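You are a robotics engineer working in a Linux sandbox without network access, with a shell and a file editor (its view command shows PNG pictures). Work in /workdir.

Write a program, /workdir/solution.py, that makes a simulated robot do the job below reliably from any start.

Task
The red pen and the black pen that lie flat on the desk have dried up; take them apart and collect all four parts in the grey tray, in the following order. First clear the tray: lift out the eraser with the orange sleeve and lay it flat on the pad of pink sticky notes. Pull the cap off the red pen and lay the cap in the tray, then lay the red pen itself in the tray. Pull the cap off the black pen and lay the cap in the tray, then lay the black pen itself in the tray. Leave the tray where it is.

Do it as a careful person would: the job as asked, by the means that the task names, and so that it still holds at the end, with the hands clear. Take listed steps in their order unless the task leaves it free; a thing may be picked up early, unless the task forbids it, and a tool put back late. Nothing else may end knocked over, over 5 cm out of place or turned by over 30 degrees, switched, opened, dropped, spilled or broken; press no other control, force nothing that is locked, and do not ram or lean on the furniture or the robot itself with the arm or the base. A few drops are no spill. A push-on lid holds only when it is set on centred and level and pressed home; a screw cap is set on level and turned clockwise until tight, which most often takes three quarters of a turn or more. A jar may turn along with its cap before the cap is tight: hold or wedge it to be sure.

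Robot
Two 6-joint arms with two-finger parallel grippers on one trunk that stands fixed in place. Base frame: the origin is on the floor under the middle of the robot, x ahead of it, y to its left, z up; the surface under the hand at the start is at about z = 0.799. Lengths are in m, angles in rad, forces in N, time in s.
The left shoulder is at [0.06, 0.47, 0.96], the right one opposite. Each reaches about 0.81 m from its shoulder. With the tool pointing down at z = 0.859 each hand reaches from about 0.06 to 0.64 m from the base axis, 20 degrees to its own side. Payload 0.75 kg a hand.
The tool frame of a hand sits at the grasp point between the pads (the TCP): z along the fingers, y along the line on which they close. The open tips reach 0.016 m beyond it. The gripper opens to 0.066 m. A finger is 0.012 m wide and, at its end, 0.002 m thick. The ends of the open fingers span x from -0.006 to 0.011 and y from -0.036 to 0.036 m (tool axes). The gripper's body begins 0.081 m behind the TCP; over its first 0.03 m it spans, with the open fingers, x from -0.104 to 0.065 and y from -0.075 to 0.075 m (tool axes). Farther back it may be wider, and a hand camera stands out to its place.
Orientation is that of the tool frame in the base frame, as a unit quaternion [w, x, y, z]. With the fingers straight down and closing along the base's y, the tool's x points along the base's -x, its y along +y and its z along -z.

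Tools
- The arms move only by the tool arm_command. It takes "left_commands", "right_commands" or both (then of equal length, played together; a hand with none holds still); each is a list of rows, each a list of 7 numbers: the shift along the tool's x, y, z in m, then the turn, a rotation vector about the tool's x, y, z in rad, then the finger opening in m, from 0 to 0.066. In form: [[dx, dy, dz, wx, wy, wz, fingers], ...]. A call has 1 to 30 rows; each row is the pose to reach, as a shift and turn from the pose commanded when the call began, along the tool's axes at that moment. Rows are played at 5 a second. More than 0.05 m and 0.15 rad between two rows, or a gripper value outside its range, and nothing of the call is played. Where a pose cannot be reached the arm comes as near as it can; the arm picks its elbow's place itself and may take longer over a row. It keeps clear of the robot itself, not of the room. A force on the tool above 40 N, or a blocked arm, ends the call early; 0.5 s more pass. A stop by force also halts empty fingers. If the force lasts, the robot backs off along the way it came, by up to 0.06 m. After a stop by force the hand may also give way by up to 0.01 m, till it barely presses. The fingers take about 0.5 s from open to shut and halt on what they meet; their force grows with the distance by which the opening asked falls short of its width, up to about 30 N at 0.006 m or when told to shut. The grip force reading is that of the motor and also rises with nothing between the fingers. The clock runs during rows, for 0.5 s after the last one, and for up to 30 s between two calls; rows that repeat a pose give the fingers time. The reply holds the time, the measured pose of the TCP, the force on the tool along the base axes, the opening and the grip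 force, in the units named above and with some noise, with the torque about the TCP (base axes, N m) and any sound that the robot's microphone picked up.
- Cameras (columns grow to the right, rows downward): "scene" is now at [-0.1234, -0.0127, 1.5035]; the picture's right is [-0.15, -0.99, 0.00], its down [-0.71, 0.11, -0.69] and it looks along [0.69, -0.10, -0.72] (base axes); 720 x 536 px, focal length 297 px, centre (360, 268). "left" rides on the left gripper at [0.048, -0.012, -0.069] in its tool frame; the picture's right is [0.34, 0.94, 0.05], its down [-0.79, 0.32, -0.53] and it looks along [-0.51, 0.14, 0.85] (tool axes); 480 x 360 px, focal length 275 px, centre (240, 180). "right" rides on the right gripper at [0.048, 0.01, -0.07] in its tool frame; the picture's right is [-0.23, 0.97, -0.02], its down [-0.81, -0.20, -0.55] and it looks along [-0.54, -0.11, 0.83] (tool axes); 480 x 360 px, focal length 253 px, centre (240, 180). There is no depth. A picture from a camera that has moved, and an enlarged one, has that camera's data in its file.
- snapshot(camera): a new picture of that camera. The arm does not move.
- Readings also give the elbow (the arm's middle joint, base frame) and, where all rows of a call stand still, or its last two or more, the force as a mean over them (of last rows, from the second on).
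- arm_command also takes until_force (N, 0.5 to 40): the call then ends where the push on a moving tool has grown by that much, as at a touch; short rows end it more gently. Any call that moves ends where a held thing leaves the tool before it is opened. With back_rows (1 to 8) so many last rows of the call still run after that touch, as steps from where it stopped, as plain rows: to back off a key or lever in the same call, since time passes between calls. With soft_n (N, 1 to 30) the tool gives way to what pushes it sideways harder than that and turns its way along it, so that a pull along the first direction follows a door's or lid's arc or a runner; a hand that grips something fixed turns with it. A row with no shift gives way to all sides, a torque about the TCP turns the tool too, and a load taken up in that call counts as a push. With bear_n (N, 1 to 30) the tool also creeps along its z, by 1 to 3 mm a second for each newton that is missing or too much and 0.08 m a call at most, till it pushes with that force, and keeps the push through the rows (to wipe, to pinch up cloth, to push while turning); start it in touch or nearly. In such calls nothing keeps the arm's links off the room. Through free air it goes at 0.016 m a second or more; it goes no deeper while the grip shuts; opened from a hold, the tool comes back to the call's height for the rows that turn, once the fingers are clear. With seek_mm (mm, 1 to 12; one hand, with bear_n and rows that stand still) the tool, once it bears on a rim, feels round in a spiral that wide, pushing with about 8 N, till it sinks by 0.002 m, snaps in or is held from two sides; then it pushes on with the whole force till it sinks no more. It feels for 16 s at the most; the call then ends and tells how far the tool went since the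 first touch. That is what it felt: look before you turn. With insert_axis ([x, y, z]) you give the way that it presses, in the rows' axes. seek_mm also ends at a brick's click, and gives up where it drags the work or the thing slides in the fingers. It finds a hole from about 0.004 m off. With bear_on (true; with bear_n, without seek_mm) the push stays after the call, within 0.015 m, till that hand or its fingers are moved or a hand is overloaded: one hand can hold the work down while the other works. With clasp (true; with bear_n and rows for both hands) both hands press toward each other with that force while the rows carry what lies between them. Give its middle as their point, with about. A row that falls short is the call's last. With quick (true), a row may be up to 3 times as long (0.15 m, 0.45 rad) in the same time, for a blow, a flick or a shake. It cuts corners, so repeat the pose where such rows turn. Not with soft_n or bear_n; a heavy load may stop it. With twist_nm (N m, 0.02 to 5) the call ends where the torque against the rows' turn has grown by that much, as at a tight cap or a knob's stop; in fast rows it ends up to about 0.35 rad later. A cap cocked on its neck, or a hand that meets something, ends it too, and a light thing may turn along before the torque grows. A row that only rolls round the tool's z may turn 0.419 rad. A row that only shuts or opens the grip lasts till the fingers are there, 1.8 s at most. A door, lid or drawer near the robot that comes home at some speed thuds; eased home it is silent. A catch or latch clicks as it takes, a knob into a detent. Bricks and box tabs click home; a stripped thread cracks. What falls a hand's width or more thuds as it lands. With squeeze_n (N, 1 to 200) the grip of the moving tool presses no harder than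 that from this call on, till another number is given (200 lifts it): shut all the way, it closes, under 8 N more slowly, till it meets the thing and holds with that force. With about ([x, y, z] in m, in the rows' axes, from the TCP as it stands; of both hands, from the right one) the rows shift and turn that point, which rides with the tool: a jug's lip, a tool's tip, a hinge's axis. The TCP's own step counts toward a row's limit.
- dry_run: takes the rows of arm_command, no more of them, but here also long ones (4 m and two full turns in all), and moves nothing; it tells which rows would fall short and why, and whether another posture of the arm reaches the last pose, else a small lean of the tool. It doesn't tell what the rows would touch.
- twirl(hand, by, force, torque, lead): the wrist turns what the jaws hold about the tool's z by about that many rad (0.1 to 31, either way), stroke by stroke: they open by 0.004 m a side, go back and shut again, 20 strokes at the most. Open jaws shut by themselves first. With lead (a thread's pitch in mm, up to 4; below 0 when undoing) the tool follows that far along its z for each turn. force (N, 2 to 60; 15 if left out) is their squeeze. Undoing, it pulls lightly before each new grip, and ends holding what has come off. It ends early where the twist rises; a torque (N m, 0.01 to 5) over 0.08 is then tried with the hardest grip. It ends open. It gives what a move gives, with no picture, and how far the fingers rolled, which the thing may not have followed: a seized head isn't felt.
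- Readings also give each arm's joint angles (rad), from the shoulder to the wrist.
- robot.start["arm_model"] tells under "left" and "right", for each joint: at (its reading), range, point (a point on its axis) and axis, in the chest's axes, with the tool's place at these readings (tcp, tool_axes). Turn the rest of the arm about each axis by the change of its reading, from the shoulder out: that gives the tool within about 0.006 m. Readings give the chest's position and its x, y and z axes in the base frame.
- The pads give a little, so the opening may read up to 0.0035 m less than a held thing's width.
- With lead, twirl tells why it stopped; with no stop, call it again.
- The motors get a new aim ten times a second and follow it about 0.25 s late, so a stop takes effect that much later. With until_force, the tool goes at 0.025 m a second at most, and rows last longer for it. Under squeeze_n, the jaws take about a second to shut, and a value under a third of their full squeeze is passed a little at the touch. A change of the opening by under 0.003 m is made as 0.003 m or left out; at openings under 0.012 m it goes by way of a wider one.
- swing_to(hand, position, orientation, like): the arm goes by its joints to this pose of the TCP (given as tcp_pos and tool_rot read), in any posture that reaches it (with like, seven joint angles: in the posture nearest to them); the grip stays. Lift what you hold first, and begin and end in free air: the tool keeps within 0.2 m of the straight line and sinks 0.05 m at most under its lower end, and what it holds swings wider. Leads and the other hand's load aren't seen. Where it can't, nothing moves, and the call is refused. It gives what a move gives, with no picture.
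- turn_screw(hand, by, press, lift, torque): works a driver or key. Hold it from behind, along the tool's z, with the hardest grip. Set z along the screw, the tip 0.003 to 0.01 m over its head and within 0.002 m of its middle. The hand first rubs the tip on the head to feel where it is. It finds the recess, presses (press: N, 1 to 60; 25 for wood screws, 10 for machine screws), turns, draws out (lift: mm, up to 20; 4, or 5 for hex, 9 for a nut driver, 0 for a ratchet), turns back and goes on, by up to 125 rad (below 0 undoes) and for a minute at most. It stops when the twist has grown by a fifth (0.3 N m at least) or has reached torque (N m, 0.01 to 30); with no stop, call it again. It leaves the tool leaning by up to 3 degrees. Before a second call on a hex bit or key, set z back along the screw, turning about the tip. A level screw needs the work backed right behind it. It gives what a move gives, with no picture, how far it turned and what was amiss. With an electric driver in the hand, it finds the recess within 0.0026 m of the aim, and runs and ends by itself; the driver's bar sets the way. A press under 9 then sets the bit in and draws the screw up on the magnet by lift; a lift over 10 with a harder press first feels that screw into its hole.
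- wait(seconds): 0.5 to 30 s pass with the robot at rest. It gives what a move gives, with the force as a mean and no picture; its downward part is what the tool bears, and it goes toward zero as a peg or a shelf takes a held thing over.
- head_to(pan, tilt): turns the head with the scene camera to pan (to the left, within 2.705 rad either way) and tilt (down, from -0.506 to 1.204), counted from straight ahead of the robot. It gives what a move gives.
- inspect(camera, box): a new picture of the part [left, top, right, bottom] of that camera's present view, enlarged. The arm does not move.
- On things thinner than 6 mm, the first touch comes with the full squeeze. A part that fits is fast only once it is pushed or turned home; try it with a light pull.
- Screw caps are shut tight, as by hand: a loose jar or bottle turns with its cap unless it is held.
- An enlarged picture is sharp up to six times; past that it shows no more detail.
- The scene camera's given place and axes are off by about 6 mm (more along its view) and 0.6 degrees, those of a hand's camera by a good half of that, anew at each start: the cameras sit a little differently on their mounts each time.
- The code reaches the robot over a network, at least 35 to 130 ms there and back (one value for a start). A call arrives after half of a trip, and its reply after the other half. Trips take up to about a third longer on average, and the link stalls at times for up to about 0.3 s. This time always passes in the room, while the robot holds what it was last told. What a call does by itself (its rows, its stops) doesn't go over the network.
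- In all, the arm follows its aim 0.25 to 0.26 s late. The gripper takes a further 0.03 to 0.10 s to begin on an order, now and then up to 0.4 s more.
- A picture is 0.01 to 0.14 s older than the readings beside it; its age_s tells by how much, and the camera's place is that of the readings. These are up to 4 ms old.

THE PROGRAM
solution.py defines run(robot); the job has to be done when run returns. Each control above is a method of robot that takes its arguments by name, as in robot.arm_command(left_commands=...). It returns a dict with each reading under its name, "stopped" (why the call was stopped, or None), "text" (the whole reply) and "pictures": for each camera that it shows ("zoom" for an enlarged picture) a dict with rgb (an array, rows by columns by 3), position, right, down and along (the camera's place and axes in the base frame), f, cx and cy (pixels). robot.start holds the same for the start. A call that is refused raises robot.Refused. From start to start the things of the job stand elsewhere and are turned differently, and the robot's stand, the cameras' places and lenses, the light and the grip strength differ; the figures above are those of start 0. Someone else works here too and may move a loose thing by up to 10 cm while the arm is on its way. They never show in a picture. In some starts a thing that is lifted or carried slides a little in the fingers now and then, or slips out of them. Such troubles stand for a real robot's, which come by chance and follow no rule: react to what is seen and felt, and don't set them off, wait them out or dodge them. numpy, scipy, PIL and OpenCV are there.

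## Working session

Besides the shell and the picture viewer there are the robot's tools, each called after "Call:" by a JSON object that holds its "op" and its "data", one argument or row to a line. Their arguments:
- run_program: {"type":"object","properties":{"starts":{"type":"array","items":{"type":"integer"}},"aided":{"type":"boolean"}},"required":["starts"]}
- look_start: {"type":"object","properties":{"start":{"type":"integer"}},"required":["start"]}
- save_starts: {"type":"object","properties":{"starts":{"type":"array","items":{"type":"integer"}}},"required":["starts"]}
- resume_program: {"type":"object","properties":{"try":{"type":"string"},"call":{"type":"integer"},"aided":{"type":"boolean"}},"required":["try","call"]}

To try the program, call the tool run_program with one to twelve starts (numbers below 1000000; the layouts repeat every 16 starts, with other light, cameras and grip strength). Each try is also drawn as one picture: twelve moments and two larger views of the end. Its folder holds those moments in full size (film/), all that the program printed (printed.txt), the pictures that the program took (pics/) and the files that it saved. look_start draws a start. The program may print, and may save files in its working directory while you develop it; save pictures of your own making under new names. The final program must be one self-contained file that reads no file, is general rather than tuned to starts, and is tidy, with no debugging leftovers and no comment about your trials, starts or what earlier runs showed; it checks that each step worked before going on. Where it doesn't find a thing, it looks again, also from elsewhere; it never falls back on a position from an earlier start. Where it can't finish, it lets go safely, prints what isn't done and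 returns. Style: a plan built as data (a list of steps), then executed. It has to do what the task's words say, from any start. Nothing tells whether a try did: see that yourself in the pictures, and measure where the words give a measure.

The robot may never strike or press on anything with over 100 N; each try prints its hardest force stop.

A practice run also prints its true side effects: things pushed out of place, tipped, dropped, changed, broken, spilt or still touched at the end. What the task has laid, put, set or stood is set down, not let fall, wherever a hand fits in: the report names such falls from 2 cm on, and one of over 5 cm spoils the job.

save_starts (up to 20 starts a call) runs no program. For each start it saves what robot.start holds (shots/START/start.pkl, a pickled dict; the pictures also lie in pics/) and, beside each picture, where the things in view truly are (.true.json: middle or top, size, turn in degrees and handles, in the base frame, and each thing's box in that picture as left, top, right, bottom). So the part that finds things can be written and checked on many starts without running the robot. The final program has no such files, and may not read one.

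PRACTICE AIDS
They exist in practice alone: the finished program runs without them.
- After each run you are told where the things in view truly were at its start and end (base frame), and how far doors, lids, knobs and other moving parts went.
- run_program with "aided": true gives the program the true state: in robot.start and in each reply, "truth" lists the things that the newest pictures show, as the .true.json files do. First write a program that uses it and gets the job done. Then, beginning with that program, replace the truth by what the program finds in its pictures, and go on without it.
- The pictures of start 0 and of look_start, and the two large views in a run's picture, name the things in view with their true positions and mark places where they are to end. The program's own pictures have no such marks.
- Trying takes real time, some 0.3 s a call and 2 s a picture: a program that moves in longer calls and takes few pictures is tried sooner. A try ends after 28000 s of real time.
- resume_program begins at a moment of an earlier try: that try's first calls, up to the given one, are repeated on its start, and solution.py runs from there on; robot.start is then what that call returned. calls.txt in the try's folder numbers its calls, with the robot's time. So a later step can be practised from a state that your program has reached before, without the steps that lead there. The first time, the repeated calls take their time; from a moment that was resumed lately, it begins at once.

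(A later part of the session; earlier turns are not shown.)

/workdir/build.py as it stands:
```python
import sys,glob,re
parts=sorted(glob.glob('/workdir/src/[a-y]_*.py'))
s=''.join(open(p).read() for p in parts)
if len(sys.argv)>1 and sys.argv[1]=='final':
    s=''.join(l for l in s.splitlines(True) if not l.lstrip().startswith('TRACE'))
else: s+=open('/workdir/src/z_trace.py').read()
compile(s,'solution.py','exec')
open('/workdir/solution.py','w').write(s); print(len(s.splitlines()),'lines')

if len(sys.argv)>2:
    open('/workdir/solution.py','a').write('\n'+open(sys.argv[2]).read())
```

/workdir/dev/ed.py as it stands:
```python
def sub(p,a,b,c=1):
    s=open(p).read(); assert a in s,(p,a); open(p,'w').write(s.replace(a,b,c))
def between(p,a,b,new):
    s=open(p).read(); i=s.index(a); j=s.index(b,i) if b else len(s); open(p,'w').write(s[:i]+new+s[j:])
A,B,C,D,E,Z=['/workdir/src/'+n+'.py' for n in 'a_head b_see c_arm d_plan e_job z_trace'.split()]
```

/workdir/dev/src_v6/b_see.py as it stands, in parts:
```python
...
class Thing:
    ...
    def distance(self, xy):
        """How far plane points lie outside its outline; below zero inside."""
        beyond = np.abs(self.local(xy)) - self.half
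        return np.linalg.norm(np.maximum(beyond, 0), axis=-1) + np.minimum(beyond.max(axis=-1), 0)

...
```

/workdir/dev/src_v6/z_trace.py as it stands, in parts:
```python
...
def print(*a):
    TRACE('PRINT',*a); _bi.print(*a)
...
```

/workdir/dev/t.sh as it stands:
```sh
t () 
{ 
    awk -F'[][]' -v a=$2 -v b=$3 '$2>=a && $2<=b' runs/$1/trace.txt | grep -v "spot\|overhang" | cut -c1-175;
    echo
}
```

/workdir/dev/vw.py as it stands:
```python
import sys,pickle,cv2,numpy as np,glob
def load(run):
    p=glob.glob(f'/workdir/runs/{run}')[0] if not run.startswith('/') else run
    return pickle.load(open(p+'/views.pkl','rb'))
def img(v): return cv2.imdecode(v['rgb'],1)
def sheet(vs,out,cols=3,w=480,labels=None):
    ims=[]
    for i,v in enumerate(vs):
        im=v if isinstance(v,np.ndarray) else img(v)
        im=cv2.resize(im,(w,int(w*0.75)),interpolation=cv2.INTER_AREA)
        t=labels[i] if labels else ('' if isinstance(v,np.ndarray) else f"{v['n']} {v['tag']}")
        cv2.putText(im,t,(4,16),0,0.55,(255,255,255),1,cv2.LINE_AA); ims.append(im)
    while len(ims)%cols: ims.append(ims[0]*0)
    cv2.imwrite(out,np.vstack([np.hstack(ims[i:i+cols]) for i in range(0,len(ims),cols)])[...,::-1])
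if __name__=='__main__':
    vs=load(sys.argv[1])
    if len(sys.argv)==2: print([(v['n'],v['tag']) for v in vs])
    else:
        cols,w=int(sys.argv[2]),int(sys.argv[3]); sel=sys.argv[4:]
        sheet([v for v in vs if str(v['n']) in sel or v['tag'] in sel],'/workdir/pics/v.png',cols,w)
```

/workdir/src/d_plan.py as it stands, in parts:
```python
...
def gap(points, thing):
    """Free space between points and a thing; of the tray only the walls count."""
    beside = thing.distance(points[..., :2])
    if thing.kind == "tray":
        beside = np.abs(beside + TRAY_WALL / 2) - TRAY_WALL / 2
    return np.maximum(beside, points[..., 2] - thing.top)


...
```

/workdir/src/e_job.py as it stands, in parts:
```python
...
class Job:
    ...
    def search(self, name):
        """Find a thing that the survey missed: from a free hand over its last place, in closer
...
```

Call:
{"op": "run_program", "data": {
  "starts": [209,1001,1009],
  "aided": true
}}

```text
start 209: the program ran to its end; ended at 224 s after 197 calls; force stops 0; side effects: none; picture: runs/042_start209/film.png
truly, at the start (base frame, m): eraser middle [0.595, -0.019, 0.813], turned 19.0 degrees; pink sticky notes middle [0.422, 0.062, 0.809], turned -59.0 degrees; red pen middle [0.452, -0.08, 0.809], turned -8.0 degrees; grey stamp tray middle [0.595, -0.019, 0.815], turned 19.0 degrees; grey stamp tray top [0.595, -0.019, 0.808], turned 19.0 degrees; black pen middle [0.381, -0.084, 0.809], turned 12.0 degrees; black pen cap middle [0.392, -0.135, 0.81], turned 12.0 degrees; red pen cap middle [0.446, -0.131, 0.81], turned -8.0 degrees; stamped sheet middle [0.618, -0.333, 0.804], its own corners [[0.518, -0.229, 0.806], [0.518, -0.441, 0.804], [0.722, -0.439, 0.807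], [0.717, -0.224, 0.804]], 100% lying open; blank white sheet middle [0.574, 0.34, 0.804], its own corners [[0.49, 0.437, 0.807], [0.51, 0.228, 0.808], [0.657, 0.242, 0.804], [0.638, 0.451, 0.804]], 100% lying open; violet ink pad lid middle [0.553, -0.527, 0.816], turned to -0.0 degrees (shut 0.0, open 178.0); violet ink pad middle [0.553, -0.528, 0.809], turned -133.0 degrees
truly, at the end (base frame, m): eraser middle [0.423, 0.063, 0.819], turned 76.0 degrees; pink sticky notes middle [0.423, 0.061, 0.809], turned -59.0 degrees; red pen middle [0.452, -0.08, 0.809], turned -8.0 degrees; grey stamp tray middle [0.594, -0.02, 0.815], turned 19.0 degrees; grey stamp tray top [0.594, -0.02, 0.808], turned 19.0 degrees; black pen middle [0.381, -0.084, 0.809], turned 12.0 degrees; yellow slip middle [0.539, 0.568, 0.804], its own corners [[0.489, 0.644, 0.807], [0.485, 0.496, 0.804], [0.59, 0.493, 0.807], [0.594, 0.641, 0.804]], 100% lying open; violet ink pad lid middle [0.553, -0.527, 0.816], turned to -0.0 degrees (shut 0.0, open 178.0); violet ink pad middle [0.553, -0.528, 0.809], turned -133.0 degrees; blank white sheet middle [0.574, 0.34, 0.804], its own corners [[0.49, 0.437, 0.807], [0.51, 0.228, 0.808], [0.657, 0.242, 0.804], [0.638, 0.451, 0.804]], 100% lying open; black pen cap middle [0.392, -0.135, 0.81], turned 12.0 degrees; stamped sheet middle [0.618, -0.333, 0.804], its own corners [[0.518, -0.229, 0.806], [0.518, -0.441, 0.804], [0.722, -0.439, 0.807], [0.717, -0.224, 0.804]], 100% lying open; red pen cap middle [0.446, -0.131, 0.81], turned -8.0 degrees; cream stamp middle [0.662, -0.591, 0.823], turned 72.0 degrees; cream stamp cap middle [0.662, -0.591, 0.809], turned 72.0 degrees
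truly, parts that move: violet ink pad lid turns from 0 (shut) to 178 (open) degrees: -0 at the start, -0 to -0 on the way, -0 at the end; red ink pad lid turns from 0 (shut) to 178 (open) degrees: -0 at the start, -0 to -0 on the way, -0 at the end
Trying to lay the eraser on the pad: the left hand did not get where it was sent
Trying to lay the eraser on the pad: the eraser stood on its edge and has to be set down another way
Done: the eraser lies on the pad and the four parts lie in the tray.

start 1001: the program ran to its end; ended at 145 s after 124 calls; force stops 0; side effects: none; picture: runs/042_start1001/film.png
truly, at the start (base frame, m): eraser middle [0.631, -0.096, 0.808], turned 3.0 degrees; pink sticky notes middle [0.518, -0.006, 0.804], turned 95.0 degrees; red pen middle [0.495, -0.163, 0.804], turned 8.0 degrees; grey stamp tray middle [0.631, -0.096, 0.809], turned 3.0 degrees; grey stamp tray top [0.631, -0.096, 0.802], turned 3.0 degrees; black pen middle [0.44, -0.156, 0.804], turned 22.0 degrees; black pen cap middle [0.46, -0.204, 0.805], turned 22.0 degrees; red pen cap middle [0.503, -0.214, 0.805], turned 8.0 degrees; blank white sheet middle [0.592, 0.264, 0.799], its own corners [[0.505, 0.358, 0.801], [0.532, 0.15, 0.802], [0.679, 0.169, 0.798], [0.652, 0.378, 0.798]], 100% lying open; red ink pad lid middle [0.729, 0.206, 0.81], turned to -0.0 degrees (shut 0.0, open 178.0); red ink pad middle [0.729, 0.206, 0.803], turned -64.0 degrees
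truly, at the end (base frame, m): eraser middle [0.519, -0.004, 0.815], turned 50.0 degrees; pink sticky notes middle [0.518, -0.006, 0.804], turned 95.0 degrees; red pen middle [0.495, -0.163, 0.804], turned 8.0 degrees; grey stamp tray middle [0.631, -0.096, 0.809], turned 4.0 degrees; grey stamp tray top [0.631, -0.096, 0.802], turned 4.0 degrees; black pen middle [0.44, -0.156, 0.804], turned 22.0 degrees; yellow slip middle [0.549, 0.491, 0.799], its own corners [[0.496, 0.565, 0.801], [0.497, 0.417, 0.798], [0.602, 0.418, 0.802], [0.601, 0.566, 0.798]], 100% lying open; black pen cap middle [0.46, -0.204, 0.805], turned 22.0 degrees; violet ink pad lid middle [0.573, -0.612, 0.81], turned to -0.0 degrees (shut 0.0, open 178.0); violet ink pad middle [0.573, -0.613, 0.803], turned -77.0 degrees; red pen cap middle [0.503, -0.214, 0.805], turned 8.0 degrees; blank white sheet middle [0.592, 0.264, 0.799], its own corners [[0.505, 0.358, 0.801], [0.532, 0.15, 0.802], [0.679, 0.169, 0.798], [0.652, 0.378, 0.798]], 100% lying open
truly, parts that move: red ink pad lid turns from 0 (shut) to 178 (open) degrees: -0 at the start, -0 to -0 on the way, -0 at the end; violet ink pad lid turns from 0 (shut) to 178 (open) degrees: -0 at the start, -0 to -0 on the way, -0 at the end
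Done: the eraser lies on the pad and the four parts lie in the tray.

start 1009: the program ran to its end; ended at 249 s after 195 calls; force stops 0; side effects: none; picture: runs/042_start1009/film.png
truly, at the start (base frame, m): eraser middle [0.595, -0.019, 0.813], turned 19.0 degrees; pink sticky notes middle [0.422, 0.062, 0.809], turned -59.0 degrees; red pen middle [0.452, -0.08, 0.809], turned -8.0 degrees; grey stamp tray middle [0.595, -0.019, 0.815], turned 19.0 degrees; grey stamp tray top [0.595, -0.019, 0.808], turned 19.0 degrees; black pen middle [0.381, -0.084, 0.809], turned 12.0 degrees; black pen cap middle [0.392, -0.135, 0.81], turned 12.0 degrees; red pen cap middle [0.446, -0.131, 0.81], turned -8.0 degrees; blank white sheet middle [0.574, 0.34, 0.804], its own corners [[0.49, 0.437, 0.807], [0.51, 0.228, 0.808], [0.657, 0.242, 0.804], [0.638, 0.451, 0.804]], 100% lying open; red ink pad lid middle [0.712, 0.286, 0.816], turned to -0.0 degrees (shut 0.0, open 178.0); red ink pad middle [0.713, 0.286, 0.809], turned -39.0 degrees; stamped sheet middle [0.618, -0.333, 0.804], its own corners [[0.518, -0.229, 0.806], [0.518, -0.441, 0.804], [0.722, -0.439, 0.807], [0.717, -0.224, 0.804]], 100% lying open
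truly, at the end (base frame, m): 
truly, parts that move: red ink pad lid turns from 0 (shut) to 178 (open) degrees: -0 at the start, -0 to -0 on the way, -0 at the end; violet ink pad lid turns from 0 (shut) to 178 (open) degrees: -0 at the start, -0 to -0 on the way, -0 at the end
Trying to lay the eraser on the pad: the left hand did not get where it was sent
Trying to lay the eraser on the pad: the eraser stood on its edge and has to be set down another way
Trying to lay the eraser on the pad: the pad does not show where it was
Done: the eraser lies on the pad and the four parts lie in the tray.
```

```bash
cd /workdir && source dev/t.sh; grep "grasped\|ENDS\|ROUTE\|spot pad\|PRINT\|still there? pad\|set down" runs/042_start1009/trace.txt | tail -19| cut -c1-210; n=$(grep -m1 "did not get" runs/042_start1009/trace.txt | awk -F'[][]' '{print $2}'); t 042_start1009 $((n-7)) $n;  python3 - <<'E'
import sys; sys.path.insert(0,'dev')
from vw import *
vs=[]
for r in ('042_start209','042_start1009'):
    V=load(r); vs+=[v for v in V if v['tag'] in('edge',)][-1:]+[v for v in V if v['tag'] in('down',)][-1:]+[v for v in V if v['tag']=='zoom'][-3:-2]
sheet(vs,'pics/v.png',3,400)
E
```

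```text
[95]    spot pad (array([433.4,  73. ]), 31, 0.99, 1.0)
[99] ROUTE eraser left 0.5 Hold(name='eraser', along=-0.003, skew=0.0, lean=0.5585053606381855, width=0.02004174437356363) [27.4  0.  32. ] [-13.7   0.   32. ]
[109] grasped Hold(name='eraser', along=-0.003, skew=0.0, lean=0.5585053606381855, width=0.02004174437356363) 0.01 23.9 2.085 [0.  2.2 0.1]
[110] PRINT Trying to lay the eraser on the pad: the eraser stood on its edge and has to be set down another way
[115]    spot pad (array([433.5,  73.1]), 32, 0.99, 1.0)
[117] ROUTE eraser left 6.2 Hold(name='eraser', along=-0.003, skew=0.0, lean=0.5585053606381855, width=0.01) [-89.8  -1.4  34.6] [-88.4 -37.2  32. ]
[121] still there? pad 0.654 0.146 [ 4.  -7.5]
[121] PRINT Trying to lay the eraser on the pad: the pad does not show where it was
[125]    spot pad (array([433.3,  72.9]), 31, 0.99, 1.0)
[127] ROUTE eraser left 6.2 Hold(name='eraser', along=-0.003, skew=0.0, lean=0.5585053606381855, width=0.01) [-90.4  -0.2  33.3] [-88.6 -37.2  32. ]
[133] still there? pad 0.166 0.05 [ 4.  -6.5]
[142] set down eraser 0.485 [433.3  72.9 810. ] -88.561
[153]    spot pad (array([433.2,  73.2]), 121, 1.0, 0.87)
[155] ROUTE eraser left 2.4 Hold(name='eraser', along=-0.003, skew=0.0, lean=0.5585053606381855, width=0.02061107093772243) [-88.1   0.   32. ] [-103.6    0.    32. ]
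[172] grasped Hold(name='eraser', along=-0.003, skew=0.0, lean=0.5585053606381855, width=0.02061107093772243) 0.02 24.1 0.215 [ 0.8 -1.4  4.8]
[176] still there? pad 0.508 0.633 [0. 0.]
[185] set down eraser 1.713 [433.2  73.2 810.1] -103.568
[193]    spot pad (array([433.5,  72.8]), -148, 0.99, 1.0)
[195] PRINT Done: the eraser lies on the pad and the four parts lie in the tray.
[84]   move left [348.8 132.  868.1] [-45.2  -0.3  49.4] err [ 1.2 -0.5  1.1] [0.3 0.1 0.3] [-0.5, -1.2, -10.3] [5.9 8.5] 0.066
[85] NOTE arm_command None ["left hand out of reach, approached as far as the arm can: row 2 (row 2: the arm can't take that pose from this posture; short by 0.006 m and 0.017
[85]   move left [280.  470.  990.1] [-40.1   0.    0. ] err [  65.5 -309.1 -105.4] [-4.7 -0.2 46.3] [6.7, -12.3, -5.6] [  4.9 -10.5] 0.066
[86] NOTE arm_command None ["left hand out of reach, approached as far as the arm can: row 1 (row 1: the arm can't take that pose from this posture; short by 0.015 m and 0.035
[86]   move left [280.  470.  990.1] [-40.1   0.    0. ] err [  64.8 -307.2 -103.4] [-4.3 -0.3 46.2] [7.5, -13.4, -5.1] [  4.9 -12.4] 0.066
[87] NOTE arm_command None ["left hand out of reach, approached as far as the arm can: row 1 (row 1: the arm can't take that pose from this posture; short by 0.016 m and 0.035
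[87]   move left [280.  470.  990.1] [-40.1   0.    0. ] err [  64.2 -303.8 -102.5] [-4.3 -0.5 45.7] [7.3, -10.7, -4.6] [  4.  -10.3] 0.066
[88] NOTE arm_command None ["left hand out of reach, approached as far as the arm can: row 1 (row 1: the arm can't take that pose from this posture; short by 0.016 m and 0.017
[88]   move left [280.  470.  990.1] [-40.1   0.    0. ] err [  63.1 -301.5  -99.8] [-4.4 -0.5 45.8] [8.1, -12.8, -4.5] [  4.5 -12.7] 0.066
[89] NOTE arm_command None ["left hand out of reach, approached as far as the arm can: row 1 (row 1: the arm can't take that pose from this posture; short by 0.017 m and 0.035
[89]   move left [280.  470.  990.1] [-40.1   0.    0. ] err [  63.7 -299.5  -99. ] [-4.2 -0.6 45.7] [9.1, -11.2, -3.6] [  3.7 -13. ] 0.066
[89] PRINT Trying to lay the eraser on the pad: the left hand did not get where it was sent
```

View /workdir/pics/v.png

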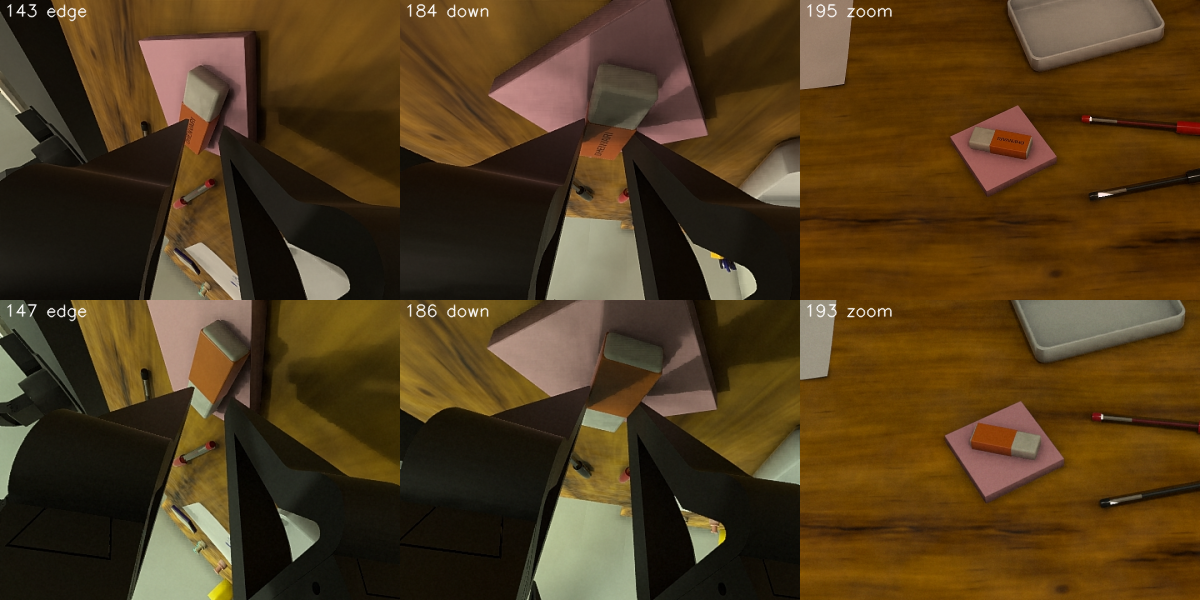

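```bash
cd /workdir && source dev/t.sh; t 042_start1009 90 93; grep -l "from this posture" runs/*/trace.txt; python3 - <<'E'
import pickle,glob,numpy as np
L=pickle.load(open('runs/042_start1009/log.pkl','rb'))
for n in range(80,93):
    c,k,o=L[n]
    if 'left_joint angles' in o: print(n,o['left_joint angles'])
print([l for l in L[86][2]['text'].split('\n') if 'reach' in l][0][:900])
for d in sorted(glob.glob('runs/03[45]*')+glob.glob('runs/02[78]*')):
    L=pickle.load(open(d+'/log.pkl','rb'))
    m=min((o[a+'_joint angles'][5],n,a) for n,(c,k,o) in enumerate(L) for a in('left','right') if a+'_joint angles' in o)
    print(d[5:],m,end='; ')
E
```

```text
[90] NOTE arm_command None ["left hand out of reach, approached as far as the arm can: row 1 (row 1: the arm can't take that pose from this posture; short by 0.018 m and 0.017
[90]   move left [280.  470.  990.1] [-40.1   0.    0. ] err [  61.4 -296.8  -99.7] [-4.4 -0.4 45.2] [6.5, -9.0, -4.2] [ 3.3 -8.6] 0.066
[91] NOTE arm_command None ["left hand out of reach, approached as far as the arm can: row 1 (row 1: the arm can't take that pose from this posture; short by 0.017 m and 0.017
[91]   move left [280.  470.  990.1] [-40.1   0.    0. ] err [  61.4 -296.2  -97.6] [-4.2 -0.7 45.3] [9.3, -10.2, -4.3] [  4.2 -11.3] 0.066
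[92]   move left [280.  470.  990.1] [-40.1   0.    0. ] err [ 2.9 -1.7  5. ] [-0.  -1.   0.7] [-9.6, -0.7, -6.2] [-5.6 10.8] 0.066

runs/037_start209/trace.txt
runs/038_start1009/trace.txt
runs/038_start209/trace.txt
runs/039_start1011/trace.txt
runs/040_start1009/trace.txt
runs/040_start209/trace.txt
runs/041_start1009/trace.txt
runs/041_start209/trace.txt
runs/042_start1009/trace.txt
runs/042_start209/trace.txt
80 [0.934, 0.321, 0.0, 2.334, -2.88, 0.379, 3.025]
81 [0.934, 0.33, 0.0, 2.334, -2.89, 0.398, 3.03]
83 [0.934, 0.33, 0.0, 2.334, -2.902, 0.382, 3.044]
84 [0.935, 0.136, 0.0, 2.311, -2.599, 0.19, 2.733]
85 [0.883, 0.023, 0.0, 2.351, -2.072, 0.063, 2.173]
86 [0.88, 0.01, 0.0, 2.354, -1.958, 0.059, 2.063]
87 [0.871, 0.0, 0.0, 2.358, -1.707, 0.047, 1.808]
88 [0.869, -0.014, 0.0, 2.363, -1.574, 0.045, 1.674]
89 [0.866, -0.019, 0.0, 2.367, -1.511, 0.044, 1.609]
90 [0.864, -0.028, 0.0, 2.374, -1.216, 0.044, 1.312]
91 [0.862, -0.035, 0.0, 2.374, -1.087, 0.044, 1.185]
92 [0.052, -0.435, 0.0, 2.149, 0.03, 1.442, -0.627]
left hand out of reach, approached as far as the arm can: row 1 (row 1: the arm can't take that pose from this posture; short by 0.015 m and 0.035 rad)
027_start21 (0.372, 37, 'right'); 027_start27 (0.384, 196, 'right'); 027_start40 (0.485, 250, 'right'); 027_start48 (0.433, 37, 'right'); 027_start49 (0.436, 37, 'right'); 027_start64 (0.496, 104, 'right'); 027_start73 (0.445, 36, 'right'); 027_start76 (0.557, 303, 'left'); 027_start94 (0.34, 327, 'left'); 027_start95 (0.374, 275, 'left'); 027_start97 (0.429, 45, 'right'); 027_start99 (0.412, 194, 'right'); 028_start110 (0.375, 336, 'left'); 028_start115 (0.349, 249, 'right'); 028_start116 (0.396, 44, 'right'); 028_start118 (0.478, 291, 'right'); 028_start119 (0.466, 210, 'left'); 028_start122 (0.377, 40,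 'right'); 028_start125 (0.415, 338, 'right'); 028_start64 (0.435, 39, 'right'); 028_start94 (0.34, 332, 'left'); 028_start99 (0.393, 233, 'right'); 034_start115 (0.478, 311, 'right'); 034_start118 (0.473, 153, 'right'); 034_start133 (0.469, 324, 'left'); 034_start140 (0.459, 365, 'left'); 034_start143 (0.401, 45, 'right'); 034_start64 (0.41, 326, 'left'); 035_start115 (0.34, 179, 'right'); 035_start18 (0.382, 560, 'right'); 035_start201 (0.431, 41, 'right'); 035_start202 (0.396, 40, 'right'); 035_start203 (0.37, 205, 'right'); 035_start204 (0.576, 36, 'left'); 035_start205 (0.419, 234, 'right'); 035_start206 (0.468, 304, 'left'); 035_start207 (0.41, 41, 'right'); 035_start208 (0.442, 39, 'right'); 035_start209 (0.421, 46, 'right'); 035_start210 (0.417, 42, 'right'); 
```

```bash
cd /workdir && python3 - <<'E'
import glob,re,numpy as np
E=[]
for d in sorted(glob.glob('runs/03[45]*')+glob.glob('runs/02[678]*')):
    for l in open(d+'/trace.txt'):
        if 'grasped' in l:
            m=re.search(r"name='([^']+)'.*?\) ([\d.]+) ([\d.]+) (-?[\d.]+)",l)
            E.append((float(m[4]),m[1],d[5:],l.split()[0]))
        if 'came down' in l: print(d,l.strip())
E.sort(); print(len(E),np.percentile([e[0] for e in E],[1,5,50,95,99])); print(E[-12:]); print(E[:4])
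E
source dev/t.sh; grep "STEP\|pull cost\|PRINT" runs/035_start18/trace.txt | cut -c1-140 | sed -n 5,40p
```

```text
runs/027_start64 [26] PRINT Trying to lay the eraser on the pad: the fingers came down on something beside the eraser
runs/027_start64 [44] PRINT Trying to lay the eraser on the pad: the fingers came down on something beside the eraser
runs/027_start64 [61] PRINT Trying to lay the eraser on the pad: the fingers came down on something beside the eraser
runs/027_start64 [78] PRINT Trying to lay the eraser on the pad: the fingers came down on something beside the eraser
runs/034_start64 [31] PRINT Trying to lay the eraser on the pad: the fingers came down on something beside the eraser
397 [-3.95584 -2.1946   0.021    2.3506   4.3832 ]
[(3.395, 'black cap', '034_start140', '[334]'), (3.462, 'red pen', '027_start94', '[69]'), (3.613, 'eraser', '035_start18', '[36]'), (3.641, 'black barrel', '035_start18', '[492]'), (3.798, 'eraser', '028_start122', '[36]'), (3.914, 'red barrel', '028_start64', '[149]'), (4.281, 'eraser', '027_start64', '[179]'), (4.341, 'red barrel', '028_start122', '[71]'), (5.396, 'red barrel', '028_start119', '[78]'), (5.784, 'eraser', '034_start64', '[53]'), (7.017, 'red cap', '028_start119', '[89]'), (7.754, 'eraser', '027_start64', '[101]')]
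[(-4.521, 'eraser', '027_start94', '[34]'), (-4.466, 'red pen', '034_start133', '[92]'), (-4.183, 'red cap', '035_start206', '[92]'), (-4.048, 'black barrel', '028_start119', '[184]')]
[93] pull cost 0.342
[141] STEP ('lay', 'red cap', 'tray') 0 t 158.2 []
[162] STEP ('lay', 'red barrel', 'tray') 0 t 179.6 []
[197] STEP ('uncap', 'black') 0 t 217.8 []
[197] pull cost 0.342
[247] PRINT Trying to pull the cap off the black pen: the cap did not come off
[259] STEP ('uncap', 'black') 1 t 286.0 []
[259] pull cost inf
[292] STEP ('uncap', 'black') 2 t 322.5 []
[292] pull cost 13.798
[328] STEP ('uncap', 'black') 3 t 362.2 []
[328] pull cost 13.366
[400] PRINT Trying to pull the cap off the black pen: the cap did not come off
[411] STEP ('uncap', 'black') 4 t 458.1 []
[411] pull cost 15.189
[447] STEP ('uncap', 'black') 5 t 497.9 []
[447] pull cost 21.597
[482] STEP ('uncap', 'black') 6 t 538.0 []
[482] pull cost 13.284
[533] PRINT Trying to pull the cap off the black pen: the black barrel slipped out of the right hand
[544] STEP ('lay', 'black cap', 'tray') 0 t 615.9 []
[579] STEP ('lay', 'black barrel', 'tray') 0 t 664.9 []
[611] PRINT Done: the eraser lies on the pad and the four parts lie in the tray.
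```

```bash
cd /workdir && PYTHONPATH=dev python3 - <<'E'
from ed import *
sub(D,'''    """Free space between points and a thing; of the tray only the walls count."""
    beside = thing.distance(points[..., :2])
''','''    """Free space between points and a thing. The light pad gets a wider berth; of the tray only the walls count."""
    beside = thing.distance(points[..., :2]) - 0.003 * (thing.kind == "pad")
''')
E
python3 build.py
```

```text
1529 lines
```

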